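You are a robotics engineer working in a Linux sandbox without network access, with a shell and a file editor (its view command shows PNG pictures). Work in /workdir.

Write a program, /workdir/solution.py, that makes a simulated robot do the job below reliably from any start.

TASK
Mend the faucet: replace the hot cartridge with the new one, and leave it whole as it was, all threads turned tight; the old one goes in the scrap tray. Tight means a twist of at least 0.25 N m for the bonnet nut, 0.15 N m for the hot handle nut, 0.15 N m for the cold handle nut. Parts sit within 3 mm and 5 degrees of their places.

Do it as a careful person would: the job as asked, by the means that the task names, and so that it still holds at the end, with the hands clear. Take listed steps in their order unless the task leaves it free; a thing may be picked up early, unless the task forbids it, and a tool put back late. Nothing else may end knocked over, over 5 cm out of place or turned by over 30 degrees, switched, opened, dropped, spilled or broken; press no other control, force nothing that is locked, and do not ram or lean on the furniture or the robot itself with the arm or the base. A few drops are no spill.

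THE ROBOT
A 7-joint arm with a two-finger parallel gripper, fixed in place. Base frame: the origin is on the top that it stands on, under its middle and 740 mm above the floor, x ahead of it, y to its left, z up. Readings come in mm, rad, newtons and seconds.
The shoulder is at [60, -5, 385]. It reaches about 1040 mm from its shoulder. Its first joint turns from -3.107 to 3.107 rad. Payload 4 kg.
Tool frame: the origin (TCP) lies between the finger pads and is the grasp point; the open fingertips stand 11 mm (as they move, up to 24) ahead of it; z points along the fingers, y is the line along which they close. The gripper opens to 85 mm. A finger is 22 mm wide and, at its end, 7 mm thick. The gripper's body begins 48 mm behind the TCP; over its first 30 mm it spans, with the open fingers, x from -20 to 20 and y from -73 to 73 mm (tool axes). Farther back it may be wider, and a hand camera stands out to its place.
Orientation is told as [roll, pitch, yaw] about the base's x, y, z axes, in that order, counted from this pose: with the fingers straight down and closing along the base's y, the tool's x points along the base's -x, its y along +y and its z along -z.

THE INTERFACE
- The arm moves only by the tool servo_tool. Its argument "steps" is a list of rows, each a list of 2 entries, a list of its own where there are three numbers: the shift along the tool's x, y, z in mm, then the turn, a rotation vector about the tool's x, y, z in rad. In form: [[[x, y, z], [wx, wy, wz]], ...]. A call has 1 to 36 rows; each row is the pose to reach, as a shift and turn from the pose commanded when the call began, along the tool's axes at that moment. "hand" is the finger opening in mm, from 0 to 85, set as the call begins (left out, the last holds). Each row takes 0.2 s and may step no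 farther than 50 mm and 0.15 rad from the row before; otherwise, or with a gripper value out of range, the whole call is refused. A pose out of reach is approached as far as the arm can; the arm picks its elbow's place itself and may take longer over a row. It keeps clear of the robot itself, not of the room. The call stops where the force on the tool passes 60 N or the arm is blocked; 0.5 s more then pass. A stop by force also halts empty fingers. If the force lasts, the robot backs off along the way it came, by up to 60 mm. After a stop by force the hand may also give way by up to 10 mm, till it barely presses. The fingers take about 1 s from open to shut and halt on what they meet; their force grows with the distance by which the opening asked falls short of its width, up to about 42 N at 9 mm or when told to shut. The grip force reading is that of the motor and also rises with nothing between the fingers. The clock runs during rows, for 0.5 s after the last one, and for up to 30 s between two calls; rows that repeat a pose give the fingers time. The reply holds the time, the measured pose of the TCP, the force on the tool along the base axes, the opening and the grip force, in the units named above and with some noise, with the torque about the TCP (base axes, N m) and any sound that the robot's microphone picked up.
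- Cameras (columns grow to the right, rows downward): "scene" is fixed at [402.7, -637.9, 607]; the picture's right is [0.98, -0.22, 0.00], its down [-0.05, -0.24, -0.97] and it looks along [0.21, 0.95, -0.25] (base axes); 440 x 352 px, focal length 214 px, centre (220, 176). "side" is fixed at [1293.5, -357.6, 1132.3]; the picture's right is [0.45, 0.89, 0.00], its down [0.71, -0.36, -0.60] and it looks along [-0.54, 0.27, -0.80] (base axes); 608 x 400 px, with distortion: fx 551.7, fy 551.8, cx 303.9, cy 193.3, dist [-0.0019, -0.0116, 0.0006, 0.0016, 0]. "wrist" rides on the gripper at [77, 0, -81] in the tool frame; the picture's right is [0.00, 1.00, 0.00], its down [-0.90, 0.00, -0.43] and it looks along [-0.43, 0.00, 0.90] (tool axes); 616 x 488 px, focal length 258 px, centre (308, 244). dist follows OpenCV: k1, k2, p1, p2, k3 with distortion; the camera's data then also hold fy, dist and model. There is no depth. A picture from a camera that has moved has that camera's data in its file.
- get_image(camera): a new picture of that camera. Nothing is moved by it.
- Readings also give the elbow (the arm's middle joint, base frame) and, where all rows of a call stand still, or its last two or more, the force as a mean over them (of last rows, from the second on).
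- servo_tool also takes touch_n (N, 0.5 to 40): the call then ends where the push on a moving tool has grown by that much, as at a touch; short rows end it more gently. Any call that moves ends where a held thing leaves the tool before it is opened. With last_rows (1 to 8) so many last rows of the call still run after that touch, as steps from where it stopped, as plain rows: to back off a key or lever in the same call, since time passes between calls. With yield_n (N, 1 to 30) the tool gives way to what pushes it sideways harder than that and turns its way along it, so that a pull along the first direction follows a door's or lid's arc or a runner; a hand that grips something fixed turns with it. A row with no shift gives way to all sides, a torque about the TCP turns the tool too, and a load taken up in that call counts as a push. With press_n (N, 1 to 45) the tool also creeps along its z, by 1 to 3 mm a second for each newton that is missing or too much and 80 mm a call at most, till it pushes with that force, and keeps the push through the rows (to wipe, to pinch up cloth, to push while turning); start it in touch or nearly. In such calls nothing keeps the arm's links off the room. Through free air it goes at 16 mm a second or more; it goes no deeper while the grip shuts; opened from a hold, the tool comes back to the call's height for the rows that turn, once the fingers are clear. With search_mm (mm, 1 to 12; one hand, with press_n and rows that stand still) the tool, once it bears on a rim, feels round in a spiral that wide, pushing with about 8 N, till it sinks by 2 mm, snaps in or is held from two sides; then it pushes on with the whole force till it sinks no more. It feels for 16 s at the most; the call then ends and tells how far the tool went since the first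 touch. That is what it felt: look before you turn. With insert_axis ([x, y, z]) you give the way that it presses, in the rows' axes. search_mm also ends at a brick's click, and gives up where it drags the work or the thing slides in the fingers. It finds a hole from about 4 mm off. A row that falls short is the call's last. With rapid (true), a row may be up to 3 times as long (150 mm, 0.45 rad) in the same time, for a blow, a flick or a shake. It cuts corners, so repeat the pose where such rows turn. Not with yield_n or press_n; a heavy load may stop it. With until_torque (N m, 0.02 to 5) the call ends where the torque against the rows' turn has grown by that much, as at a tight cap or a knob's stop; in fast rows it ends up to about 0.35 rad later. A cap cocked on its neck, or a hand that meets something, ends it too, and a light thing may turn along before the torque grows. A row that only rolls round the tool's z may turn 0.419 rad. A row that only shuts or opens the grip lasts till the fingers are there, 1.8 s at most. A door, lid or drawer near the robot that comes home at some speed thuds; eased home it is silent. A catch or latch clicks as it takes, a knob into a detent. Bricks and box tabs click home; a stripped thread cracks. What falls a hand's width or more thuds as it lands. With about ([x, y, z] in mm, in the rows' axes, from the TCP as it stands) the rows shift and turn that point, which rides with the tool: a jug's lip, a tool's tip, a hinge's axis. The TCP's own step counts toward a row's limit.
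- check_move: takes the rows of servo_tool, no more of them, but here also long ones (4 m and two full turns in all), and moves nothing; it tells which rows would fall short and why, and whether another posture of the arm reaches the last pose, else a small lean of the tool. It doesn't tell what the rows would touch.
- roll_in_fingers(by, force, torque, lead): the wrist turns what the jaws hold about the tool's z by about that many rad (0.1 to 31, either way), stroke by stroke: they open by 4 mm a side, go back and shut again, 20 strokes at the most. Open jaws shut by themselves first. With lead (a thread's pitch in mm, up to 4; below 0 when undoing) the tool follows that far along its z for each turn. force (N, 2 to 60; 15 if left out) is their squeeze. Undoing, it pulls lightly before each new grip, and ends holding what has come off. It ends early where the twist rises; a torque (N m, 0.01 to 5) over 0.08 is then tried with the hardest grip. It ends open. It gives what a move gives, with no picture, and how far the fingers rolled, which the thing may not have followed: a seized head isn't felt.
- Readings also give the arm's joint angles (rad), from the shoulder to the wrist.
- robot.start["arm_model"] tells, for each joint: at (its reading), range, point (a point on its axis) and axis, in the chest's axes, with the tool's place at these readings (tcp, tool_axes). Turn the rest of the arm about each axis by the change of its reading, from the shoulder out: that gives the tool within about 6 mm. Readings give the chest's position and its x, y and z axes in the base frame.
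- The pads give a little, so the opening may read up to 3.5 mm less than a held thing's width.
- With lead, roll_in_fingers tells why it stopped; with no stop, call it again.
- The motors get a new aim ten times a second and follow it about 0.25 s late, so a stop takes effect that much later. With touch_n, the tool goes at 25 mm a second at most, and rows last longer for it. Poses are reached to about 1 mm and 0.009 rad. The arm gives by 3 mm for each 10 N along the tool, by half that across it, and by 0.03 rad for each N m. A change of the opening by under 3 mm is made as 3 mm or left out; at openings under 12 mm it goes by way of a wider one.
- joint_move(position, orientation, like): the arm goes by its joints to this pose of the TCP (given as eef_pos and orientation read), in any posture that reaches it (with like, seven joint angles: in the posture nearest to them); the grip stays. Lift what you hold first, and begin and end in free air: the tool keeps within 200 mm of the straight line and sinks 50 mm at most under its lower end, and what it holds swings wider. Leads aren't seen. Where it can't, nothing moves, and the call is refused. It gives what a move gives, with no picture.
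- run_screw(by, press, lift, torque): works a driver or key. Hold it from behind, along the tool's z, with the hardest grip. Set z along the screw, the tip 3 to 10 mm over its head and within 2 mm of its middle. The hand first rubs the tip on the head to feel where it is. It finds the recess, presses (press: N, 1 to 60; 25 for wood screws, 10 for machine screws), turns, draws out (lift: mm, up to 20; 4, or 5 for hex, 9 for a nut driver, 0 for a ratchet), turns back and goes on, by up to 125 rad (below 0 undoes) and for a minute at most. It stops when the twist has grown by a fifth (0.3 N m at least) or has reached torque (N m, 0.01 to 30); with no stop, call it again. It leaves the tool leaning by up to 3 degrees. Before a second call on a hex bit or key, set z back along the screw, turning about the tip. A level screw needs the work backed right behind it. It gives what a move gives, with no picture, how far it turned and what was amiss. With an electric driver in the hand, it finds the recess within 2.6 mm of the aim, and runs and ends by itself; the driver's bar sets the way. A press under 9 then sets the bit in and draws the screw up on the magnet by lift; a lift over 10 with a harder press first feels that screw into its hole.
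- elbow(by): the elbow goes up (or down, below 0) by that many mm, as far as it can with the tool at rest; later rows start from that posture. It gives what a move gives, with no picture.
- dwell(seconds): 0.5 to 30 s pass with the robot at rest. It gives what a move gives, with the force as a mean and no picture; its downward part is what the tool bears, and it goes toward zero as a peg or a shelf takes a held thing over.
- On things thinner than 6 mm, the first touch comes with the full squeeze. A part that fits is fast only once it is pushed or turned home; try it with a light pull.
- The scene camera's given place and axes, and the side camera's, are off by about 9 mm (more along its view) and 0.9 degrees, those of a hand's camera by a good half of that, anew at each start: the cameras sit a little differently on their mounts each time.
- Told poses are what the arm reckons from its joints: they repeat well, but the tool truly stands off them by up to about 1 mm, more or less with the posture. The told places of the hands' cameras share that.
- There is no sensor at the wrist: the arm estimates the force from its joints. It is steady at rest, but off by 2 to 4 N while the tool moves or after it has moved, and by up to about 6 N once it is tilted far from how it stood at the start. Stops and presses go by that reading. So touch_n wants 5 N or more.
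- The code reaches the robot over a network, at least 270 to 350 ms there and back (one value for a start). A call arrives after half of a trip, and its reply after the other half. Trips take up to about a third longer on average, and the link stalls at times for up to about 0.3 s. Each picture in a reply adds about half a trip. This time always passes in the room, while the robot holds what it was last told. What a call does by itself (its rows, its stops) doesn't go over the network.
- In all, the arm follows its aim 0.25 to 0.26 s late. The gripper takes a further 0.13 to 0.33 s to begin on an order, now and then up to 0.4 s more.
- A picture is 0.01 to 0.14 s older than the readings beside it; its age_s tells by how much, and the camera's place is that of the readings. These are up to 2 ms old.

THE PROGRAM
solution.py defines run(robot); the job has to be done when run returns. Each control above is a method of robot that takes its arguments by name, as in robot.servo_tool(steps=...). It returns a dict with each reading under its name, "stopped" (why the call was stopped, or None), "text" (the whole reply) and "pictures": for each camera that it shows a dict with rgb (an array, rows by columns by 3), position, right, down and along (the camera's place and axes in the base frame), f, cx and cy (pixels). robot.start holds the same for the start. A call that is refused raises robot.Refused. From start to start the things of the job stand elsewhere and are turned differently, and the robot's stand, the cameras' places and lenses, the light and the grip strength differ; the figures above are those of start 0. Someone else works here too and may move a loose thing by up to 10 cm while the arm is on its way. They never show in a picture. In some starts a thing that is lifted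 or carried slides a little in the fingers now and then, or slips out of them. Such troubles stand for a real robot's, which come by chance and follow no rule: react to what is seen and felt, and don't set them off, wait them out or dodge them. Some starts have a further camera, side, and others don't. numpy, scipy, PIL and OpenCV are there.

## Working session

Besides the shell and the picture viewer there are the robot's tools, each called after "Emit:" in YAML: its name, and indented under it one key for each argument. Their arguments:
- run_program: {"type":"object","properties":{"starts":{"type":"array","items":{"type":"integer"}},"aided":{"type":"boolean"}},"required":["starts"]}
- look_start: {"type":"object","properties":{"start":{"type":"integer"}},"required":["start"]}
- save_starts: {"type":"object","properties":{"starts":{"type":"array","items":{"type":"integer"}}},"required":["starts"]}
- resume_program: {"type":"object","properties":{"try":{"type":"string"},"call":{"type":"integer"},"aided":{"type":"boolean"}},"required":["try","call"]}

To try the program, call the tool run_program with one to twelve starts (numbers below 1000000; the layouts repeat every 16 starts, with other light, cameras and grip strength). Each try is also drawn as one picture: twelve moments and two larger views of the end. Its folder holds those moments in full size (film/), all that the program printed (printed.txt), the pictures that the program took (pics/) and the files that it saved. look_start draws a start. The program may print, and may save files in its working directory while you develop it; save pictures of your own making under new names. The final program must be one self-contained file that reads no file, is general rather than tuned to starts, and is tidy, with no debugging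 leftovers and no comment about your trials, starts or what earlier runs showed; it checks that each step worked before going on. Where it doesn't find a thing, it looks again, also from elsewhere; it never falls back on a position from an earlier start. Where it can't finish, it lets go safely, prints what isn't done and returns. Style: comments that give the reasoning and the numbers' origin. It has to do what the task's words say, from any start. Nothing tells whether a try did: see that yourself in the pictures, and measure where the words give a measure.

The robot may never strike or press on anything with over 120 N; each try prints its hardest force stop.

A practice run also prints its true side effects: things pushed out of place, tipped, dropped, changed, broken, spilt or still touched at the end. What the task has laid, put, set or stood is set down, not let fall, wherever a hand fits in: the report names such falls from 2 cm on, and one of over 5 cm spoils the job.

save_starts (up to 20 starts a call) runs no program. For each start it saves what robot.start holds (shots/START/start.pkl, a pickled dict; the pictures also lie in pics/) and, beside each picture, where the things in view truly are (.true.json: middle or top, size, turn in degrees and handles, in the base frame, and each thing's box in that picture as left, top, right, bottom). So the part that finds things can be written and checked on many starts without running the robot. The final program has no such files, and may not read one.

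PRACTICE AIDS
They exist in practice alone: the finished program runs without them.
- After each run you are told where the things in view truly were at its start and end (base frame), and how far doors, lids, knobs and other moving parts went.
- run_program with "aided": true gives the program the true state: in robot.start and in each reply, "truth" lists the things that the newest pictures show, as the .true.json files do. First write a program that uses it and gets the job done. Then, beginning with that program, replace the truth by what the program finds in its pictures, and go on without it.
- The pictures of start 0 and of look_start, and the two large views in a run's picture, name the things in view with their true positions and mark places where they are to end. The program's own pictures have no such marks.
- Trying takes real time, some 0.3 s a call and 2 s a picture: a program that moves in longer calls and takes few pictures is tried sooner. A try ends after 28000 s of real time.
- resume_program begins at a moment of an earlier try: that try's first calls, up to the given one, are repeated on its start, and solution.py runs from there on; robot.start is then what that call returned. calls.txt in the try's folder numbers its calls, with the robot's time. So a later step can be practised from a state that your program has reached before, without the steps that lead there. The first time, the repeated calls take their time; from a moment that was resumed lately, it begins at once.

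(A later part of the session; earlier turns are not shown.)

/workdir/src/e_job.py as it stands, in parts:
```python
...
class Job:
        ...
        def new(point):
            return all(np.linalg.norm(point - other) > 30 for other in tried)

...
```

```bash
cd /workdir && sed -n 420,760p solution.py
```

```text
    seat: float          # height of the foot in the whole faucet
    profile: tuple       # (radius, height) of its edges, from the rim of the lower hole to that of the upper
    paints: tuple        # (colour, radius, height) of rings on its coloured faces
    tips: float          # height of the fingertips over the foot when it is gripped from above,
    width: float         # and the opening then
    waist: float         # height of the middle of its widest stretch, where it is gripped when it has fallen
    rests: tuple         # the tilts, in degrees, of the faces that it can rest on
    spoke: tuple = ()    # profile of the four spokes, if it has any
    flutes: int = 0      # how many lines along its side stand for its flutes or its streaks of light
    lead: float = 0.0    # pitch of the thread
    tight: float = 0.0   # the task's twist for it, N m

    @property
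    def height(self):
        return self.profile[-1][1]

    @property
    def middle(self):
        return self.height / 2 * UP

    @property
    def radius(self):
        return self.spoke[-1][1] if self.spoke else max(radius for radius, _ in self.profile)

    @property
    def size(self):
        """How far it reaches from its middle."""
        return max(self.radius, self.height / 2)

    @cached_property
    def pieces(self):
        """The turned bodies that it is made of: (frame, profile)."""
        ways = ring(1, 4) if self.spoke else []
        return [(upright([0, 0, 0]), np.array(self.profile))] + [
            (Pose(self.middle, rot(swing(UP, way))), np.array(self.spoke)) for way in ways]

    @cached_property
    def points(self):
        """Points on all its rims."""
        return np.vstack([frame.out(ring(radius, 16, z)) for frame, profile in self.pieces for radius, z in profile])

    def contains(self, points):
        """Which points lie inside it, by more than the few tenths that keep its own edges outside."""
        inside = False
        for frame, profile in self.pieces:
            x, y, z = np.moveaxis(frame.into(points), -1, 0)
            radius = np.interp(z, profile[:, 1], profile[:, 0]) - 0.4
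            inside |= (np.hypot(x, y) < radius) & (z > profile[0, 1] + 0.3) & (z < profile[-1, 1] - 0.3)
        return inside

    def solids(self, place):
        """Cylinders that enclose it at this place."""
        steps = [((self.radius, 0), (0, self.height))] if self.spoke else zip(self.profile, self.profile[1:])
        return [post(place, 0, 0, max(r0, r1), z0, z1) for (r0, z0), (r1, z1) in steps if z1 > z0]

    def resting(self, attitude, spot):
        """Its place in this attitude, with its middle over the spot and its lowest point level with it."""
        return Pose(spot - attitude @ self.middle * [1, 1, 0] - (self.points @ attitude[2]).min() * UP, attitude)

    @cached_property
    def attitudes(self):
        """The ways that it can come to rest, upright first, so finely stepped that its ends move by 6 mm."""
        yaws = np.arange(0, TURN / 4 if self.spoke else TURN, 6 / self.size)
        return [rot(yaw * UP) @ rot([0, np.radians(tilt), 0])
                for tilt in self.rests for yaw in (yaws if self.spoke or tilt % 180 else [0])]


NUT = Part("handle nut", 128, ((3.1, 0), (11.8, 0), (12.1, 11.3), (9, 14), (DISC_RADIUS, 14)),
           (("scarlet", 7.6, 14), ("scarlet", 6, 14), ("grey", 7.5, 0)),
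           tips=2.5, width=25, waist=7, rests=(0, 90, 180), flutes=16, lead=0.8, tight=0.15)
HANDLE = Part("cross handle", 114, ((5, 0), (9.8, 0), (9.8, 14), (4.1, 14)), (),
              tips=2.8, width=31, waist=7, rests=(0,), spoke=((3.7, 10), (3.7, 21), (5, 23), (5, 27), (3, 30)))
BELL = Part("trim bell", 55, ((19.8, 0), (24, 0), (23.2, 39.5), (11.2, 52), (10.5, 55), (7.1, 55)),
            (("black", 8, 0), ("black", 15, 0)),
            tips=23, width=48, waist=22, rests=(0, 91, 134, 180), flutes=6)
BONNET = Part("bonnet nut", 64, ((15.5, 0), (19, 0), (19, 24.5), (17, 29), (6.9, 29)),
              (("brass", 17, 0), ("brass", 19, 8), ("brass", 19, 20), ("brass", 12, 29)),
              tips=14, width=38.5, waist=13, rests=(0, 90, 180), flutes=10, lead=1.5, tight=0.25)
NEW = Part("new cartridge", 56,
           ((11, 0), (11, 18), (11, 26.5), (11, 33), (6.1, 33), (6.1, 57), (3.8, 57), (3.8, 69), (2.5, 69),
            (2.5, 78.5)),
           (("white", 11, 12), ("scarlet", 11, 21), ("scarlet", 11, 23.5), ("white", 8.6, 33), ("brass", 6.1, 41),
            ("brass", 6.1, 50), ("brass", 3.8, 63)),
           tips=38, width=12.8, waist=22, rests=(0, 90))
# The old cartridge has the same shape, but is green with verdigris.
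OLD = replace(NEW, name="old cartridge", paints=(("green", 11, 30), ("green", 6.1, 45), ("green", 3.8, 63)))
COVERS = (NUT, HANDLE, BELL, BONNET)


class Solid(namedtuple("Solid", "pose half radius height")):
    """A prism that stands on its pose. Its base is a rectangle of these half sides, grown by the radius."""

    @property
    def top(self):
        return self.pose.p[2] + self.height

    def points(self, margin):
        """Points whose hull is the prism, widened by the margin."""
        xs, ys = np.outer(self.half, np.linspace(-1, 1, 5))
        core = np.array(list(product(xs, ys, np.linspace(0, self.height, 4))))
        return self.pose.out(core[:, None] + ring(self.radius + margin, 12)).reshape(-1, 3)

    def distance(self, points):
        """How far the points are from it; below zero inside."""
        local = self.pose.into(points)
        beside = abs(local[..., :2]) - self.half
        flat = np.linalg.norm(np.maximum(beside, 0), axis=-1) + np.minimum(beside.max(axis=-1), 0) - self.radius
        tall = abs(local[..., 2] - self.height / 2) - self.height / 2
        return np.hypot(np.maximum(flat, 0), np.maximum(tall, 0)) + np.minimum(np.maximum(flat, tall), 0)


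def post(frame, x, y, radius, foot, top):
    """A cylinder along the frame's z axis."""
    return Solid(frame @ upright([x, y, foot]), np.zeros(2), radius, top - foot)


def block(frame, xs, ys, zs):
    """A box over these ranges of the frame."""
    corner = upright([np.mean(xs), np.mean(ys), zs[0]])
    return Solid(frame @ corner, vec(xs[1] - xs[0], ys[1] - ys[0]) / 2, 0.0, zs[1] - zs[0])


TABLE = block(upright([0, 0, 0]), (-2000, 2000), (-2000, 2000), (-40, 0))
ROBOT_STAND = block(upright([0, 0, 0]), (-150, 165), (-150, 270), (0, 105))


def deck_board(faucet):
    return block(faucet, (-48, 250), (-50, 50), (34, 53))


def faucet_solids(faucet):
    """All of the faucet that stays in place."""
    middle = VALVE_SPACING / 2
    return [deck_board(faucet),
            block(faucet, (-48, -24), (-50, 50), (0, 35)),             # the deck's legs,
            block(faucet, (226, 250), (-50, 50), (0, 35)),
            block(faucet, (-78, -48), (-20, 20), (0, 6)),              # and the tabs that bolt them down
            block(faucet, (250, 280), (-20, 20), (0, 6)),
            block(faucet, (-10, 212), (-7, 7), (0, 35)),               # the pipe under the deck
            post(faucet, 0, 0, 26, 35, 55),                            # the hot valve's body
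            post(faucet, 0, 0, 18, 55, 76),
            post(faucet, VALVE_SPACING, 0, 30, 35, DISC_HEIGHT),       # the cold valve
            post(faucet, middle, 0, 26, 35, 64),                       # the spout's foot, riser, run and outlet
            post(faucet, middle, 0, 14, 64, 150),
            Solid(faucet @ upright([middle, -50, 128]), vec(0, 47), 11, 34),
            post(faucet, middle, -97, 13, 94, 150)]


def wall_shelf(faucet):
    """The shelves on the wall behind the faucet; they hang at the elbow's height."""
    return block(faucet, (-2000, 2000), (385, 600), (760, 1200))


def tray_floor(tray):
    return block(tray, *np.outer(TRAY_HALF, [-1, 1]), (0, TRAY_FLOOR))


def tray_solids(tray):
    """The tray's four walls."""
    (x, y), wall = TRAY_HALF, 6
    sides = [((-x, -x + wall), (-y, y)), ((x - wall, x), (-y, y)), ((-x, x), (-y, -y + wall)), ((-x, x), (y - wall, y))]
    return [block(tray, xs, ys, (0, TRAY_RIM)) for xs, ys in sides]


def leaflet_solids(leaflet):
    """The leaning sheet, and the room behind it that its stand takes. The frame is on its lower edge."""
    span = (-LEAFLET_HALF, LEAFLET_HALF)
    sheet = leaflet @ Pose(np.zeros(3), rot(swing(UP, unit(LEAFLET_TOP))))
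    return [block(sheet, span, (0, 60), (-30, np.linalg.norm(LEAFLET_TOP))),
            block(leaflet, span, (60, LEAFLET_DEPTH), (0, 120))]


# A finger is 22 wide.
PAD_HALF = 11.0
# A part that is tilted by less than this stands; one that is within this of half a turn stands on its head.
STANDING = 0.25


def on_end(place):
    return not STANDING < place.tilt < np.pi - STANDING


def hand_boxes(opening):
    """Boxes (x, y and z ranges in the tool frame) round the fingers, the palm, the cameras and the wrist."""
    y, z = opening / 2, tip_lead(opening)
    finger = [((-PAD_HALF, PAD_HALF), (y, y + 8), (z - 10, z)),
              ((-PAD_HALF, PAD_HALF), (y, y + 14), (z - 30, z - 10)),
              ((-14, 14), (y, y + 20), (z - 42, z - 30)),
              ((-20, 20), (y - 3, y + 32), (z - 70, z - 42)),
              ((-20, 20), (20, max(y + 32, 66)), (-95, -55))]
    return (finger + [(xs, (-ys[1], -ys[0]), zs) for xs, ys, zs in finger]
            + [((-38, 38), (-43, 43), (-130, -58)), ((60, 112), (-22, 22), (-118, -68)),
               ((-58, 89), (-48, 48), (-175, -122)), ((-48, 48), (-48, 48), (-330, -175))])


@lru_cache
def hand_points(opening):
    """Points on those boxes: 7 mm apart on the pads, and coarser with the distance from the TCP."""
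    clouds = []
    for box in hand_boxes(opening):
        spacing = 7 + 0.12 * max(-box[2][1], 0)
        axes = [np.linspace(low, high, int((high - low) / spacing) + 2) for low, high in box]
        grid = np.stack(np.meshgrid(*axes), axis=-1)
        surface = np.ones(grid.shape[:3], bool)
        surface[1:-1, 1:-1, 1:-1] = False
        clouds.append(grid[surface])
    return np.vstack(clouds)


def clearance(solids, poses, points):
    """The least distance to any solid of points that ride on these poses, or 40 if there is more room than that."""
    cloud, least = np.vstack([pose.out(points) for pose in poses]), 40.0
    for solid in solids:
        # Only the points near the sphere round a solid can matter.
        reach = np.hypot(np.hypot(*solid.half) + solid.radius, solid.height / 2) + max(least, 0)
        offsets = cloud - solid.pose.out(solid.height / 2 * UP)
        least = solid.distance(cloud[np.einsum("ij,ij->i", offsets, offsets) < reach ** 2]).min(initial=least)
    return least


class Grip(namedtuple("Grip", "part held width spare", defaults=[12])):
    """How the pads have a part: its frame in the tool's, the opening then, and each finger's play on the way."""

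    @property
    def opening(self):
        return round(self.width + 2 * self.spare)

    @property
    def body(self):
        """The part's points in the tool frame."""
        return self.held.out(self.part.points)

    @property
    def way_in(self):
        """From this far back the fingertips are 12 mm short of the part."""
        return tip_lead(self.width) - self.body[:, 2].min() + 12


def grip_on(part, place, R, aside=0.0, higher=0.0, next_up=UP):
    """The tool's pose with the axes R on a part, and the grip.

    The pads reach 6 mm past the grip's point on the part's axis, or sit aside or higher by so much. The
    fingertips' corners stay off what the part rests on now, and off what it will rest on once the direction
    next_up has been turned upward.
    """
    by_spokes = part.spoke and abs(R[:, 1] @ place.R[:, :2]).max() > 0.9
    standing = place.tilt < STANDING and not by_spokes
    if standing:
        gap = part.tips + higher
        point, width = gap + 6, part.width if higher >= 0 else 2 * part.radius
    elif abs(R[:, 1] @ place.axis) > 0.9:
        point, width, gap = part.height / 2, part.height, 2.5
    else:
        point, width, gap = part.waist, max(2 * part.radius, part.width), 2.5
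    point, body = place.out(point * UP), place.out(part.points)

    def fingertips(offset):
        """The point between the fingertips, this far to one side of the grip's point."""
        tips = point - R @ [offset, 0, -6]
        for up in (UP, next_up):
            tips += up * max((body @ up).min() + gap + PAD_HALF * abs(R[:, 0] @ up) - tips @ up, 0)
        return tips

    def inset(tips):
        """How far inside the pads' border the grip's point lies."""
        x, _, z = (tips - point) @ R
        return round(min(z, PAD_HALF - abs(x)), 1)

    # Leaning pads come lowest with one corner, so that is where they get most of a low part.
    tips = max((fingertips(aside + shift) for shift in ((0,) if standing else (0, 3, -3, 6, -6))), key=inset)
    pose = leaned_into_reach(Pose(tips - tip_lead(width) * R[:, 2], R))
    return pose, Grip(part, pose.inverse() @ place, width)


# ------------------------------------------------------------------------------------------ vision

@dataclass(frozen=True, eq=False)
class View:
    """One wrist picture, with the tool's pose and opening then, and solids that count as hiding what is behind.

    Brightness and colour cast differ from camera to camera, so the colour maps are scaled by the wood of the
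    table. Each ramps from 0 to 1 in the gap between its own material's value and that of the next one.
    """
    picture: dict
    tool: Pose
    opening: float
    mount_error: Pose
    screens: tuple = ()
    blurs: dict = field(default_factory=dict, init=False)

    @cached_property
    def rgb(self):
        return self.picture["rgb"].astype(np.float32)

    @cached_property
    def told(self):
        axes = np.column_stack([self.picture[name] for name in ("right", "down", "along")])
        return Pose(np.array(self.picture["position"], float), Rotation.from_matrix(axes).as_matrix())

    @cached_property
    def camera(self):
        """The camera's told place, corrected by the error of its mount."""
        return self.told @ self.mount_error

    def project(self, points, camera=None):
        """The pixels that show these points."""
        local = (camera or self.camera).into(points)
        centre = vec(self.picture["cx"], self.picture["cy"]) - 0.5
        return centre + self.picture["f"] * local[..., :2] / np.maximum(local[..., 2:], 1e-3)

    def sample(self, image, points):
        """The image where it shows these points; NaN beyond its border."""
        pixels = self.project(points).astype(np.float32)
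        if not pixels.size:
            return np.zeros(pixels.shape[:-1] + image.shape[2:])
        flat = pixels.reshape(-1, pixels.shape[-2], 2)
        values = cv2.remap(np.float32(image), flat, None, cv2.INTER_LINEAR, borderValue=(np.nan,) * 4)
        return values.reshape(pixels.shape[:-1] + image.shape[2:])

    def blot(self, image, bodies):
        """The image with NaN where it shows these convex bodies, each given by its points."""
        image = np.array(image, np.float32)
        for points in bodies:
            pixels = self.project(points[self.camera.into(points)[:, 2] > 3])
            if len(pixels):
                cv2.fillConvexPoly(image, cv2.convexHull(pixels.round().astype(np.int32)), np.nan)
        return image

    @cached_property
    def clear(self):
        """1 where the picture shows the room, NaN where the hand or a screen may hide it."""
        hand = [self.tool.out(list(product(*box))) for box in hand_boxes(self.opening)[:-3]]
        return self.blot(np.ones(self.rgb.shape[:2]), hand + [solid.points(1) for solid in self.screens])

    def share(self, amount):
        """A colour difference as a share of the brightness, so that shade does not change it."""
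        return amount / (self.rgb.sum(axis=2) + 30)

    @cached_property
    def red(self):
        """About 0.45 on red paint, 0 on white, metal and wood, whose green lies midway from red to blue."""
```

```bash
cd /workdir && sed -n 760,1165p solution.py; ls dev
```

```text
        """About 0.45 on red paint, 0 on white, metal and wood, whose green lies midway from red to blue."""
        r, g, b = np.moveaxis(self.rgb, 2, 0)
        return np.maximum(self.share(r - g - abs(g - b)), 0)

    @cached_property
    def blue(self):
        return np.maximum(self.share(self.rgb[..., 2] - self.rgb[..., 0]), 0)

    @cached_property
    def warmth(self):
        """Red over blue, scaled so that the wood, which fills most of a picture, has 1 under any cast."""
        smooth = cv2.GaussianBlur(self.rgb, (0, 0), 0.7) + 12
        warmth = np.log(smooth[..., 0] / smooth[..., 2]) * self.clear
        return warmth / max(np.nanpercentile(warmth, 65), 0.2)

    @cached_property
    def light(self):
        """Brightness, scaled so that the wood has 1."""
        light = self.rgb.mean(axis=2)
        return light / np.median(light[self.warmth > 0.8])

    @cached_property
    def grey(self):
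        return ramp(self.warmth, 0.8, 0.55)

    @cached_property
    def white(self):
        return self.grey * ramp(self.light, 0.65, 0.95)

    @cached_property
    def black(self):
        return self.grey * ramp(self.light, 0.95, 0.65)

    @cached_property
    def flush(self):
        """Red over green, scaled so that the wood has 1."""
        smooth = cv2.GaussianBlur(self.rgb, (0, 0), 0.7) + 12
        flush = np.log(smooth[..., 0] / smooth[..., 1]) * self.clear
        return flush / max(np.median(flush[self.warmth > 0.8]), 0.08)

    @cached_property
    def scarlet(self):
        return ramp(self.flush, 1.6, 2.4)

    @cached_property
    def brass(self):
        return ramp(self.warmth, 1.45, 1.85) * ramp(self.red, 0.3, 0.2)

    @cached_property
    def green(self):
        return ramp(self.flush, 0.6, 0.3) * ramp(self.warmth, 0.4, 0.6)

    @cached_property
    def edges(self):
        """Each pixel's edge as a vector at twice its angle, so that light to dark equals dark to light.

        Its length is a half at a change of 4 % a pixel, which is well over the wood's grain, and 1 at most.
        """
        logs = np.log(cv2.GaussianBlur(self.rgb, (0, 0), 0.8) + 15)
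        dx, dy = (cv2.Sobel(logs, -1, *order) / 8 for order in ((1, 0), (0, 1)))
        doubled = np.dstack([(dx * dx - dy * dy).mean(axis=2), (2 * dx * dy).mean(axis=2)])
        size = np.linalg.norm(doubled, axis=2, keepdims=True) + 1e-12
        return doubled / (size + 0.04 * np.sqrt(size))

    def blurred_edges(self, pixels):
        """The edges, spread so that an outline finds them from this far off."""
        if pixels not in self.blurs:
            edges = cv2.GaussianBlur(self.edges, (0, 0), pixels) if pixels else self.edges
            self.blurs[pixels] = edges * self.clear[..., None]
        return self.blurs[pixels]

    @cached_property
    def clutter(self):
        """Strong edges, less most of those that all run one way, as a shadow's border does."""
        size = np.linalg.norm(self.edges, axis=2, keepdims=True) + 1e-9
        strong = ramp(size, 0.4, 0.7)
        aligned = np.linalg.norm(cv2.GaussianBlur(self.edges / size * strong, (0, 0), 5), axis=2)
        share = aligned / (cv2.GaussianBlur(strong, (0, 0), 5) + 1e-6)
        return strong[..., 0] * (1 - 0.7 * share ** 2) * self.clear


def ramp(values, zero, one):
    """0 up to the value zero, 1 from the value one on, and linear between them."""
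    return np.clip((values - zero) / (one - zero), 0, 1)


def level_grid(centre, half, step):
    """Points on a level square round the centre, as rows by columns by 3."""
    offsets = np.arange(-half, half + step / 2, step)
    return centre + np.stack([*np.meshgrid(offsets, offsets), np.zeros((len(offsets),) * 2)], axis=-1)


def peaks(scores, spacing, floor, count):
    """Indices of the highest local maxima above the floor, best first."""
    found = np.argwhere((scores == ndimage.maximum_filter(scores, spacing)) & (scores > floor))
    return [tuple(index) for index in sorted(found, key=lambda index: -scores[tuple(index)])[:count]]


def find_discs(view, colour, near, within):
    """Centres of the coloured index discs, taken to be level with the point near, best first."""
    grid = level_grid(near, within + 14, 1.0)
    patch = np.nan_to_num(view.sample(colour, grid))
    distance = np.linalg.norm(level_grid(np.zeros(3), 14, 1.0), axis=2)
    inside, outside = distance < DISC_RADIUS, (distance > DISC_RADIUS + 2) & (distance < 14)
    scores = cv2.filter2D(patch, -1, inside / inside.sum() - 2 * outside / outside.sum())
    centres = [fit_disc(view, colour, grid[index]) for index in peaks(scores, 15, 0.05, 4)]
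    return [centre for centre in centres if centre is not None and np.linalg.norm(centre - near) < within]


def fit_disc(view, colour, centre):
    """The centre of the circle where the colour ends, or None if that is no circle of the right size."""
    spokes, radii = ring(1.0, 36), np.arange(5.5, 12, 0.1)
    for _ in range(3):
        profiles = np.nan_to_num(view.sample(colour, centre + spokes[:, None] * radii[:, None]))
        ends = radii[ndimage.gaussian_filter1d(profiles, 5, axis=1, order=1).argmin(axis=1)]
        design = np.column_stack([spokes[:, :2], np.ones(len(spokes))])
        fit = optimize.least_squares(lambda x: design @ x - ends, [0, 0, DISC_RADIUS], loss="cauchy", f_scale=0.3)
        centre = centre + vec(*fit.x[:2], 0)
    is_round = np.median(abs(fit.fun)) < 0.4
    return centre if is_round and abs(fit.x[2] - DISC_RADIUS) < 1.1 else None


def spot_faucet(view):
    """Frames of the faucet that this picture allows: a red and a blue disc, the valves' distance apart.

    Before it is calibrated, the camera's mount can put that distance off by a centimetre.
    """
    below = vec(*view.camera.p[:2], DISC_HEIGHT)
    hots, colds = (find_discs(view, colour, below, 550) for colour in (view.red, view.blue))
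    return [upright(hot * [1, 1, 0], np.arctan2(*(cold - hot)[1::-1])) for hot in hots for cold in colds
            if abs(np.linalg.norm(cold - hot) - VALVE_SPACING) < 14]


def calibrate(sightings, faucet):
    """Fits the camera's mount and the faucet's frame to sightings of the discs: (view, disc, pixel).

    Returns both, and the median miss in pixels. The mount is told to be off by about 5 mm and 0.01 rad.
    """
    def unpack(x):
        return Pose(x[:3] * 5, rot(x[3:6] * 0.01)), upright(vec(x[6], x[7], 0), x[8])

    def misses(x):
        error, frame = unpack(x)
        seen = [view.project(frame.out(disc), view.told @ error) - pixel for view, disc, pixel in sightings]
        return np.r_[np.ravel(seen), 0.4 * x[:6]]

    fit = optimize.least_squares(misses, np.r_[np.zeros(6), faucet.p[:2], faucet.yaw], loss="soft_l1")
    return *unpack(fit.x), np.median(abs(fit.fun[:-6]))


def spread(points, places):
    """The points of a thing at each of its possible places, given as rows of x, y and yaw."""
    x, y, yaw = places.T[:, :, None]
    cos, sin = np.cos(yaw), np.sin(yaw)
    return np.stack([x + cos * points[:, 0] - sin * points[:, 1], y + sin * points[:, 0] + cos * points[:, 1],
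                     np.broadcast_to(points[:, 2], (len(places), len(points)))], axis=-1)


def climb(score, start, steps, rounds=4, count=5):
    """The best parameters near the start, on ever finer grids, and their score."""
    offsets = np.array(list(product(*[np.linspace(-step, step, count) for step in steps])))
    for scale in 0.5 ** np.arange(rounds):
        scores = score(start + offsets * scale)
        start = start + offsets[scores.argmax()] * scale
    return start, scores.max()


def fit_patch(views, colour, frame, border, xs, ys, yaws):
    """Finds a thing of one colour by its border: points on it, and the ways outward from them.

    The grids are in the frame. The score is the colour's mean step across the border in the picture
    that shows it best, so a border half out of sight scores a half at most.
    """
    def steps(places, width):
        sides = [frame.out(spread(border[0] + side * width * border[1], places)) for side in (-1, 1)]
        seen = [[view.sample(getattr(view, colour), points) for points in sides] for view in views]
        return np.array([np.nan_to_num(inner - outer).mean(axis=1) for inner, outer in seen])

    places, spacing = np.array(list(product(xs, ys, yaws))), [grid[1] - grid[0] for grid in (xs, ys, yaws)]
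    scores = np.concatenate([steps(some, spacing[0]).sum(axis=0) for some in np.array_split(places, 20)])
    start = places[scores.argmax()]
    best, _ = climb(lambda near: sum(steps(near, width).sum(axis=0) for width in (2, 5, 10)), start, spacing)
    return frame @ upright([*best[:2], 0], best[2]), steps(best[None], 6).max()


def polygon_border(corners, count):
    """Points along the lines from corner to corner, and the ways to their right within the polygon's plane."""
    corners = np.array(corners, float)
    normal = unit(np.cross(corners[1] - corners[0], corners[2] - corners[1]))
    shares = np.linspace(0.08, 0.92, count)[:, None]
    lines = list(zip(corners, corners[1:]))
    return (np.vstack([a + shares * (b - a) for a, b in lines]),
            np.repeat([unit(np.cross(b - a, normal)) for a, b in lines], count, axis=0))


def find_tray(views, near, within):
    """The black tray's frame, and its score. Its border is taken a little under the rim."""
    (x, y), z = TRAY_HALF - 2, TRAY_RIM - 6
    border = polygon_border([(x, y, z), (-x, y, z), (-x, -y, z), (x, -y, z), (x, y, z)], 6)
    grid = np.arange(-within, within + 1, 16.0)
    return fit_patch(views, "black", upright(near), border, grid, grid, np.arange(0, np.pi, np.pi / 12))


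def find_leaflet(views, faucet):
    """The leaflet leans behind the faucet and faces it; its lower edge and the foot of its sides are sought."""
    foot, rise = vec(LEAFLET_HALF, 0, 0), 0.5 * LEAFLET_TOP
    border = polygon_border([rise - foot, -foot, foot, rise + foot], 9)
    return fit_patch(views, "white", faucet, border, np.arange(-400, 601, 16.0), np.arange(60, 420, 16.0),
                     np.arange(-0.6, 0.61, 0.08))


def find_table_edge(views, faucet):
    """How far the table reaches in front of the faucet: the one line there that all pictures agree on."""
    xs, ys = np.arange(-200, 500, 5.0), np.arange(-75, -400, -1.0)
    grid = faucet.out(np.stack([*np.meshgrid(xs, ys), np.zeros((len(ys), len(xs)))], axis=-1))
    strips = np.array([view.sample(view.light * view.clear, grid) for view in views])
    slopes = np.nan_to_num(np.clip(strips[:, :-6] - strips[:, 6:], -0.15, 0.15)).sum(axis=(0, 2))
    return ys[3 + abs(slopes).argmax()]


def outline(part, eye, spacing):
    """The edges of a part that an eye in its frame sees: points, and the piece of line that each stands for."""
    points, lines = [], []
    for frame, profile in part.pieces:
        x, y, z = frame.into(eye)
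        rims = profile[profile[:, 0] > 3] if frame.axis[2] > 0.5 else []
        own = [ring(radius, int(TURN * radius / spacing) + 4, height) for radius, height in rims]
        ways = [np.cross(UP, rim) * TURN / len(rim) for rim in own]
        for (r0, z0), (r1, z1) in zip(profile, profile[1:]):
            # A cone's flank is seen edge on where its normal is square to the line of sight.
            cosine = (r0 + (r1 - r0) * (z - z0) / (z1 - z0)) / (np.hypot(x, y) + 1e-9) if z1 > z0 else 1
            count = int(np.hypot(r1 - r0, z1 - z0) / spacing) + 1
            flanks = np.arctan2(y, x) + vec(-1, 1) * np.arccos(cosine) if abs(cosine) < 1 else []
            for angle in [*flanks, *np.linspace(0, TURN, part.flutes * (z1 > z0 + 5), endpoint=False)]:
                a, b = (vec(r * np.cos(angle), r * np.sin(angle), h) for r, h in ((r0, z0), (r1, z1)))
                own.append(a + np.outer(np.arange(0.5, count), b - a) / count)
                ways.append(np.tile((b - a) / count, (count, 1)))
        points += [frame.out(piece) for piece in own]
        lines += [piece @ frame.R.T for piece in ways]
    points, lines = np.vstack(points), np.vstack(lines)
    seen = in_sight(part, points, eye)
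    return points[seen], lines[seen]


def in_sight(part, points, eye):
    """Which of the part's own points it does not hide from the eye."""
    ways = unit(eye - points)[:, None] * vec(1.5, 3, 5, 8, 12, 17, 24, 33, 45)[:, None]
    return ~part.contains(points[:, None] + ways).any(axis=1)


def unhidden(points, eye, solids):
    """Which points no solid hides from the eye."""
    seen = np.ones(len(points), bool)
    for solid in solids:
        way = points[:, None] + (eye - points)[:, None] * np.linspace(0.15, 0.9, 16)[:, None] ** 2
        seen &= solid.distance(way).min(axis=1) > 0
    return seen


class Sketch:
    """What one picture would show of a part at a place, for scoring small motions of the part.

    A motion is a row of six: a shift, and a turn about the part's middle.
    """

    def __init__(self, view, part, place, solids=(), spacing=2.0):
        self.view, self.pivot = view, place.out(part.middle)
        eye = place.into(view.camera.p)
        points, lines = outline(part, eye, spacing)
        drawn = view.project(place.out(points + lines)) - view.project(place.out(points))
        self.scale = view.picture["f"] / max(view.camera.into(self.pivot)[2], 1)
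        self.whole = np.linalg.norm(drawn, axis=1).sum() / self.scale
        seen = unhidden(place.out(points), view.camera.p, solids)
        self.points, drawn = place.out(points[seen]), drawn[seen]
        self.lengths = np.linalg.norm(drawn, axis=1) / self.scale
        doubled = 2 * np.arctan2(drawn[:, 1], drawn[:, 0])
        self.normals = -np.column_stack([np.cos(doubled), np.sin(doubled)])
        rings = [(colour, ring(radius, 12, height)) for colour, radius, height in part.paints]
        rings = [(colour, place.out(dots[in_sight(part, dots, eye)])) for colour, dots in rings]
        self.paints = [(getattr(view, colour), dots[unhidden(dots, view.camera.p, solids)]) for colour, dots in rings]

    def sample(self, image, points, motions):
        """The image at the points, in one row for each motion."""
        turns = Rotation.from_rotvec(motions[:, 3:]).as_matrix()
        moved = (points - self.pivot) @ turns.transpose(0, 2, 1) + (self.pivot + motions[:, :3])[:, None]
        return self.view.sample(image, moved)

    def edge_hits(self, motions, blur):
        """Up to 1 where an edge runs along the outline, down to -1 where one crosses it; the blur is in mm."""
        image = self.view.blurred_edges(min(round(blur * self.scale), 6))
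        return (self.sample(image, self.points, motions) * self.normals).sum(axis=2)

    def score(self, motions, blur):
        """Evidence for the part, in mm of matched outline.

        What is in the picture but does not match counts against it. A dot of colour weighs as much as 2 mm.
        """
        score = np.nan_to_num(self.edge_hits(motions, blur) - 0.15 / (1 + blur)) @ self.lengths
        for image, dots in self.paints:
            score += 2 * np.nan_to_num(self.sample(image, dots, motions) - 0.35).sum(axis=1)
        return score

    def tally(self):
        """The length of outline that is matched, that is in the picture, and that there is."""
        hits = self.edge_hits(np.zeros((1, 6)), 0)[0]
        shown = np.isfinite(hits)
        return hits[shown] @ self.lengths[shown], self.lengths[shown].sum(), self.whole


# A place for a part, its score, the share of the outline in view that is matched, and the share that is in view.
Fit = namedtuple("Fit", "place score agreement shown")
NO_FIT = Fit(None, 0.0, 0.0, 0.0)


def freedoms(shifts=(), turns=()):
    """The shifts and the turns as rows of motions."""
    return np.array([np.r_[shift, 0, 0, 0] for shift in shifts] + [np.r_[0, 0, 0, turn] for turn in turns])


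def refine(views, part, place, free, solids=()):
    """Moves the place within the freedoms, rows of motions that span the search, to fit the pictures."""
    for blur, share in ((2, 1), (1, 0.4), (0, 0.15)):
        sketches = [Sketch(view, part, place, solids) for view in views]
        best, score = climb(lambda mix: sum(sketch.score(mix @ free, blur) for sketch in sketches),
                            np.zeros(len(free)), np.full(len(free), share), 3, 5 if len(free) < 5 else 3)
        motion, pivot = best @ free, sketches[0].pivot
        place = Pose(pivot + motion[:3] + rot(motion[3:]) @ (place.p - pivot), rot(motion[3:]) @ place.R)
    matched, shown, whole = np.sum([Sketch(view, part, place, solids).tally() for view in views], axis=0)
    return Fit(place, score, matched / max(shown, 1), shown / whole)


def shows_underside(views, handle):
    """The handle's hole is 8.5 wide on top, and chamfered to about 10 below."""
    radii, widths = np.arange(2, 7.5, 0.1), []
    rays = handle.out(ring(1.0, 36)[:, None] * radii[:, None] + HANDLE.height * UP)
    for view in views:
        profiles = view.sample(view.light * view.clear, rays)
        off_face = abs(profiles - profiles[:, -8:].mean(axis=1, keepdims=True))
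        ends = np.where(off_face > 0.45 * np.median(off_face[:, :8]), radii, 0).max(axis=1)
        widths += [np.percentile(ends[:18] + ends[18:], 75)] if ends.all() else []
    return bool(widths) and np.median(widths) > 9.25


def odd_spots(views, grid, top, size, solids):
    """Where on a top the pictures show clutter of this size that no solid accounts for: (strength, spot)."""
    level = top.top
    bodies = [np.maximum(solid.points(4), [-np.inf, -np.inf, level]) for solid in solids if solid.top > level + 1]
    seen = np.array([view.sample(view.blot(view.clutter, bodies), grid + (level + size) * UP) for view in views])
    blur = (3 + size / 2) / np.linalg.norm(grid[0, 1] - grid[0, 0])
    amount = ndimage.gaussian_filter(np.nansum(seen, axis=0), blur)
    weight = ndimage.gaussian_filter(np.isfinite(seen).sum(axis=0, dtype=float), blur)
    density = amount / (weight + 0.5) * (top.distance(grid + level * UP) < 1)
    return [(density[index], grid[index] + (level + size) * UP) for index in peaks(density, 11, 0.02, 12)]


def views_of(views, point, solids):
    """The three nearest pictures that show the room round the point."""
    probes = point + ring(12, 6)
    showing = [view for view in views
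               if (np.isfinite(view.sample(view.clear, probes)) & unhidden(probes, view.camera.p, solids)).any()]
    return sorted(showing, key=lambda view: np.linalg.norm(view.camera.p - point))[:3]


def scan(views, part, spot, top, solids):
    """The three likeliest places of the part on a top, within about its own size of the spot."""
    shifts = level_grid(np.zeros(3), 12 + 3 * (part.size // 5), 3.0).reshape(-1, 3)
    thickness = min(part.radius, part.height / 2)
    room = np.min([solid.distance(spot + shifts + thickness * UP) for solid in solids], axis=0)
    shifts = shifts[(top.distance(spot + shifts) < 1) & (room > 2)]
    options = []
    for attitude in part.attitudes if len(shifts) and views else []:
        # The outline changes little over so short a way, so one sketch serves for all the shifts.
        place = part.resting(attitude, spot)
        scores = sum(Sketch(view, part, place, spacing=4).score(freedoms(shifts), 1.5) for view in views)
        options.append((scores.max(), place.shifted(shifts[scores.argmax()])))
    return [place for _, place in sorted(options, key=lambda option: -option[0])[:3]]


# ---------------------------------------------------------------------------------------- planning

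# What the hand keeps from other things: where there is room, where there is enough, and at the least.
ROOMY, ENOUGH, TIGHT = 15.0, 5.0, 2.0
# Above this height of the TCP the hand clears everything on the table, the leaflet (265) included.
HIGH = 340.0
LEANS = (0, 0.15, -0.15, 0.3, -0.3, 0.45, -0.45, 0.65, 0.9)
# Near the table the camera limits the lean to about -0.6 and the wrist to about 1.1. So a part is turned
# by a quarter at a time: taken at one of these leans and set down a quarter turn on.
TURNING = [(lean, 0, 0, True) for lean in (-0.55, -0.45, 1.02)]

# A way to take a part: the tool's pose, the grip, the room left to the hand, the attitude in which to set
# the part down, and whether that brings it nearer to being held upright and squarely.
Plan = namedtuple("Plan", "pose grip room rest direct")


def facing(point, roll, pitch=0.0):
    """Tool axes over a point; with roll 0 the camera is on the side away from the base."""
    return tool_axes(bearing(point) + roll - np.pi, pitch)


def hand_at(point, roll=0.0, pitch=0.0):
    return pulled_into_reach(Pose(np.array(point, float), facing(point, roll, pitch)))


def hand_over(point, height):
    """A pose that shows the point between the fingertips and the picture's top."""
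    def off_centre(pose):
base.py
dev.py
falls.py
final_v1.py
final_v2.py
final_v3.py
final_v4.py
geo.py
lib.py
log.py
mc.py
mk.sh
mont.py
py
rounds.py
sheet.py
src_stick
src_v3
src_v4
src_v5
src_v6
state105.py
sub.py
t1.py
t10.py
t11.py
t2.py
t3.py
t4.py
t5.py
t6.py
t7.py
t8.py
t9.py
tail.py
truth.py
under.py
```

```bash
cd /workdir/dev && for f in mk.sh lib.py base.py state105.py tail.py log.py; do echo "#### $f"; head -c 3500 $f; done; cat ../runs/054_start5006/pics/172_wrist.json; sed -n '140,150p;205,222p' ../runs/054_start5006/calls.txt
```

```text
#### mk.sh
#!/bin/sh
cd /workdir && cat src/*.py dev/log.py dev/dev.py dev/$1.py > solution.py && python3 -m py_compile solution.py && echo built $1
#### lib.py
import sys,pickle,glob,os
sys.path.insert(0,'/workdir/dev')
for _f in sorted(glob.glob('/workdir/src/*.py')): exec(compile(open(_f).read(),_f,'exec'))
IDENT=Pose(np.zeros(3),np.eye(3))
def load(run):
    d=pickle.load(open(f'/workdir/runs/{run}/log.pkl','rb')); last=None; out=[]
    M=Pose(*d['mount']) if 'mount' in d else IDENT
    for e in d['log']:
        if 'eef_pos' in e: last=e
        if 'pic' in e and last is not None:
            e['last']=last; out.append(e)
    return (Pose(*d['faucet']) if 'faucet' in d else None),M,out
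def tool_of(e): return Pose(np.array(e['eef_pos'],float),Rotation.from_euler('xyz',e['orientation']).as_matrix()@FINGERS_DOWN)
def view_of(e,M):
    p=dict(e['pic']); p['rgb']=cv2.imdecode(p['png'],1); return View(p,tool_of(e['last']),e['last']['opening'],M)
def bgr(v): return np.ascontiguousarray(v.rgb[...,::-1]).astype(np.uint8)
def draw(im,v,pts,c=(0,255,0),r=1,k=1):
    for u in v.project(np.reshape(pts,(-1,3))):
        if np.isfinite(u).all() and abs(u).max()<3000: cv2.circle(im,tuple(int(x*16) for x in (u+.5)*k-.5),int(r*16),c,-1,cv2.LINE_AA,4)
def sheet(ims,cols,out='/tmp/a.png',sc=1):
    ims=[cv2.resize(i,None,fx=sc,fy=sc,interpolation=cv2.INTER_AREA if sc<1 else cv2.INTER_CUBIC) for i in ims]
    while len(ims)%cols: ims.append(np.zeros_like(ims[0]))
    cv2.imwrite(out,np.vstack([np.hstack(ims[i:i+cols]) for i in range(0,len(ims),cols)]))
PARTS={p.name:p for p in (NUT,HANDLE,BELL,BONNET,OLD,NEW)}
TNAME={'handle nut':'hot handle nut','old cartridge':'hot cartridge'}
def crop(v,part,place,size=260,mm=None,pts=True,also=None):
    c=place.out([0,0,part.height/2]); u=v.project(c); mm=mm or max(part.height,2*part.radius)*1.25+14
    w=max(int(v.picture["f"]/v.camera.into(c)[2]*mm),8); k=size/w
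    A=np.array([[k,0,size/2-k*u[0]],[0,k,size/2-k*u[1]]]); im=cv2.warpAffine(bgr(v),A,(size,size),flags=cv2.INTER_CUBIC)
    for pl,col in ((also,(0,0,255)),(place if pts else None,(0,255,0))):
        if pl is None: continue
        for q in v.project(Sketch(v,part,pl).points)@A[:,:2].T+A[:,2]: cv2.circle(im,tuple(int(x*16) for x in q),14,col,-1,cv2.LINE_AA,4)
    return im
def truth_of(e,part,near):
    c=[t for t in e.get('truth') or [] if t['name']==TNAME.get(part.name,part.name)]
    return min(c,key=lambda t:np.linalg.norm(np.array(t['centre'])-near)) if c else None
def bench_of(run,e=None):
    d=pickle.load(open(f'/workdir/runs/{run}/log.pkl','rb')); b=Bench(Pose(*d['faucet']))
    b.tray=d['tray'] and Pose(*d['tray']); b.leaflet=d['leaflet'] and Pose(*d['leaflet']); b.table_edge=d['edge']
    b.seats[HANDLE]=b.places[HANDLE]=Pose(*d['handle'])
    if e is not None and e.get('places'): b.places={PARTS[k]:Pose(*v) for k,v in e['places'].items()}
    return b
def file_view(run,n,M,opening=60):
    import json
    f=f'/workdir/runs/{run}/pics/{n:03d}_wrist'; d=json.load(open(f+'.json')); d['rgb']=cv2.imread(f+'.png')[...,::-1]
    A=Rotation.from_matrix(np.column_stack([d['right'],d['down'],d['along']])).as_matrix()
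    C=Rotation.from_matrix(np.column_stack([[0,1,0],[-0.903,0,-0.43],[-0.43,0,0.903]])).as_matrix()
    R=A@C.T
    return View(d,Pose(np.array(d['position'])-R@CAMERA,R),opening,M)
#### base.py
import numpy as np, cv2, pickle
from scipy.spatial.transform import Rotation as Rot
R0=np.diag([-1.,1.,-1.])
def rot_of(o): return Rot.from_euler('xyz',o).as_matrix()@R0
def down(yaw): return rot_of([0,0,yaw])
def wrap(a): return (a+np.pi)%(2*np.pi)-np.pi
def az(p): return np.arctan2(p[1],p[0]-60)
class Arm:
    def __init__(s,robot):
        s.r=robot; s.last=robot.start; s.n=0
    @property
    def p(s): return np.array(s.last['eef_pos'],float)
    @property
    def R(s): return rot_of(s.last['orientation'])
    @property
    def yaw(s): return s.last['orientation'][2]
    @property
    def j7(s): return s.last['joint angles'][6]
    def call(s,name,**kw):
        s.last=getattr(s.r,name)(**kw)
        l=s.last; s.n+=1
        print(s.n,name[:5],' '.join(f'{k}={v}' for k,v in kw.items() if k!='steps'),'t',l.get('time'),l.get('eef_pos'),l.get('orientation'),'F',l.get('contact_force'),'T',l.get('wrist_torque'),'op',l.get('opening'),l.get('grasp_force'),'STOP' if l.get('stopped') else '','j7',l.get('joint angles',[0])[-1])
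        known=('time','eef_pos','orientation','contact_force','wrist_torque','opening','grasp_force','joint angles','elbow','chest','joints allow','mean force')
        for line in l['text'].split('\n'):
            if not line.startswith(known): print('     |',line[:110])
        return l
    def go(s,p,yaw=None,pitch=0,step=40,astep=0.13,**kw):
        p=np.array(p,float)
        yaw=s.yaw if yaw is None else yaw
        dy=wrap(yaw-s.yaw)
        j=s.j7+dy-wrap(az(p)-az(s.p))
        dy+=wrap(j)-j
        p0=s.p; o0=np.array(s.last['orientation']); o1=np.array([0,pitch,o0[2]+dy])
        n=max(1,int(np.ceil(max(np.linalg.norm(p-p0)/step,np.linalg.norm(o1-o0)/astep))))
        i=0
        while i<n:
            m=min(n-i,22)
            rows=[]
            for k in range(i+1,i+m+1):
                rows.append([list(s.R.T@(p0+(p-p0)*k/n-s.p)),list(Rot.from_matrix(s.R.T@rot_of(o0+(o1-o0)*k/n)).as_rotvec())])
            i+=m
            rows.append(rows[-1])
            l=s.call('servo_tool',steps=rows,**kw)
            if l['stopped']: break
        return l
    def rel(s,d,turn=0,n=1,hold=0,**kw):
        d=np.array(d,float)
        rows=[[list(d*k/n),[0,0,turn*k/n]] for k in range(1,n+1)]
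        return s.call('servo_tool',steps=rows+[rows[-1]]*hold,**kw)
    def hand(s,w): return s.call('servo_tool',steps=[[[0,0,0],[0,0,0]]],hand=w)
    def snap(s,name,cam='wrist'):
        l=s.r.get_image(camera=cam); s.n+=1
        pic=l['pictures'][cam]
        cv2.imwrite(f'{name}.png',pic['rgb'][:,:,::-1])
        pickle.dump(dict(pic=pic,eef=s.last['eef_pos'],ori=s.last['orientation'],truth=l.get('truth'),keys=list(l)),open(f'{name}.pkl','wb'))
        return l
    def truth(s,l=None,names=None):
        for t in (l or s.last).get('truth') or []:
            if 'centre' in t and t['name'] not in('leaflet','scrap tray') and (names is None or any(n in t['name'] for n in names)): print('    T',t['name'],t['centre'],t['size'],t['yaw'],t['tilt'],t['foot_top_z'])
    def fine(s,p,yaw=None,**kw):
        s.go(p,yaw,**kw)
        for i in range(2):
            if np.linalg.norm(s.p-p)>0.5: s.go(p,yaw)
#### state105.py
STATE={'faucet': [[395.263654, 169.374102, 0.0], [[0.706789, -0.707425, 0.0], [0.707425, 0.706789, 0.0], [0.0, 0.0, 1.0]]], 'mount': [[-4.375364, -2.293704, 4.831499], [[0.999993, -0.000232, -0.003716], [0.000212, 0.999985, -0.00556], [0.003717, 0.005559, 0.999978]]], 'tray': [[715.910742, 433.827235, 0.0], [[0.274589, -0.961562, 0.0], [0.961562, 0.274589, 0.0], [0.0, 0.0, 1.0]]], 'leaflet': [[344.282665, 323.500475, 0.0], [[0.710317, -0.703882, 0.0], [0.703882, 0.710317, 0.0], [0.0, 0.0, 1.0]]], 'edge': -158.0, 'handle': [[395.263654, 169.374102, 114.0], [[0.691598, -0.722283, 0.0], [0.722283, 0.691598, 0.0], [0.0, 0.0, 1.0]]]}
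def restore(job,places):
    P=lambda k:Pose(*map(np.array,STATE[k]))
    job.mount_error=P('mount'); b=job.bench=Bench(P('faucet')); b.tray=P('tray'); b.leaflet=P('leaflet'); b.table_edge=STATE['edge']
    b.seats[HANDLE]=P('handle'); b.places=places; job.arm.shelf=wall_shelf(b.faucet); return b
#### tail.py
import sys,pickle,numpy as np
# tail.py run from to [truth name]
L=pickle.load(open(f'/workdir/runs/{sys.argv[1]}/log.pkl','rb'))['log']
a,b=int(sys.argv[2]),int(sys.argv[3]); name=sys.argv[4] if len(sys.argv)>4 else None
if a<0: a+=len(L)+1; b=len(L)
for e in L[a-1:b]:
    t=[(t['centre'],t['tilt'],t['yaw']) for t in e.get('truth') or [] if t['name']==name]
    if 'eef_pos' in e and len(t)>1: t=[min(t,key=lambda x:np.linalg.norm(np.array(x[0][:2])-e['eef_pos'][:2]))]
    st=[s for s in e['stack'] if s not in('servo','follow','glide','<lambda>','carry','picture')][:2]
    if 'eef_pos' in e: print(e['n'],e['time'],'/'.join(st),e['rows'],e['args'] or '',e['eef_pos'],'F',e['contact_force'],'Tz',e['wrist_torque'][2],'o',e['opening'],*t,(e['stopped'] or '')[:110],e.get('sound',''))
    else: print(e['n'],'pic',e['tag'],*t)
#### log.py


# ---- dev logging
import pickle, inspect
LOG = []
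class Logged:
    def __init__(self, robot):
        self._r = robot; self.start = robot.start; self.Refused = robot.Refused; self.truth = robot.start.get('truth'); self.n = 0
    def __getattr__(self, name):
        f = getattr(self._r, name)
        def call(**k):
            r = f(**k); self.n += 1
            if r.get('truth') is not None: self.truth = r['truth']
            st = [s.function for s in inspect.stack(0)[1:9]]
            e = {a: b for a, b in r.items() if a != 'pictures'}
            e.update(n=self.n, call=name, stack=st, args={a: b for a, b in k.items() if a != 'steps'}, rows=len(k.get('steps', [])), tag=TAG[0])
            if r.get('pictures', {}).get('wrist'):
                p = dict(r['pictures']['wrist']); p['png'] = cv2.imencode('.png', p.pop('rgb'))[1]; e['pic'] = p
            LOG.append(e)
            return r
        return call
TAG = ['']
def dump(job=None):
    extra = {}
    if job is not None and job.bench is not None:
        b = job.bench
        extra = dict(faucet=tuple(b.faucet), mount=tuple(job.mount_error), tray=b.tray and tuple(b.tray), leaflet=b.leaflet and tuple(b.leaflet), edge=b.table_edge, handle=tuple(b.seats[HANDLE]))
    pickle.dump(dict(log=LOG, **extra), open('log.pkl', 'wb'))
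{"position": [271.1, 124.1, 227.9], "right": [0.9679, 0.2515, -0.0039], "down": [0.2283, -0.8723, 0.4324], "along": [0.1054, -0.4194, -0.9016], "f": 257.7, "cx": 308.0, "cy": 244.0, "age_s": 0.102}140 338.2 s servo_tool
141 338.6 s get_image
142 342.8 s servo_tool
143 343.2 s get_image
144 347.5 s servo_tool
145 347.8 s get_image
146 355.5 s servo_tool
147 357.1 s servo_tool
148 357.4 s get_image
149 361.7 s servo_tool
150 362.1 s get_image
205 545.8 s servo_tool
206 547.1 s servo_tool
207 549.3 s servo_tool
208 553.0 s servo_tool
209 554.5 s servo_tool
210 558.2 s servo_tool
211 559.5 s servo_tool
212 561.6 s servo_tool
213 565.6 s servo_tool
214 567.0 s servo_tool
215 570.9 s servo_tool
216 572.2 s servo_tool
217 573.7 s servo_tool
218 577.4 s servo_tool
219 578.9 s servo_tool
220 582.6 s servo_tool
221 584.0 s servo_tool
222 586.0 s servo_tool
```

```bash
cd /workdir && python3 -c "
from PIL import Image
d='runs/054_start5006/pics/'
fs=['168_wrist','172_wrist','219_wrist','223_wrist','450_wrist','452_wrist']
sh=Image.new('RGB',(616*3,488*2))
for i,f in enumerate(fs): sh.paste(Image.open(d+f+'.png'),((i%3)*616,(i//3)*488))
sh.save('/tmp/s.png')"
```

```text
(no output)
```

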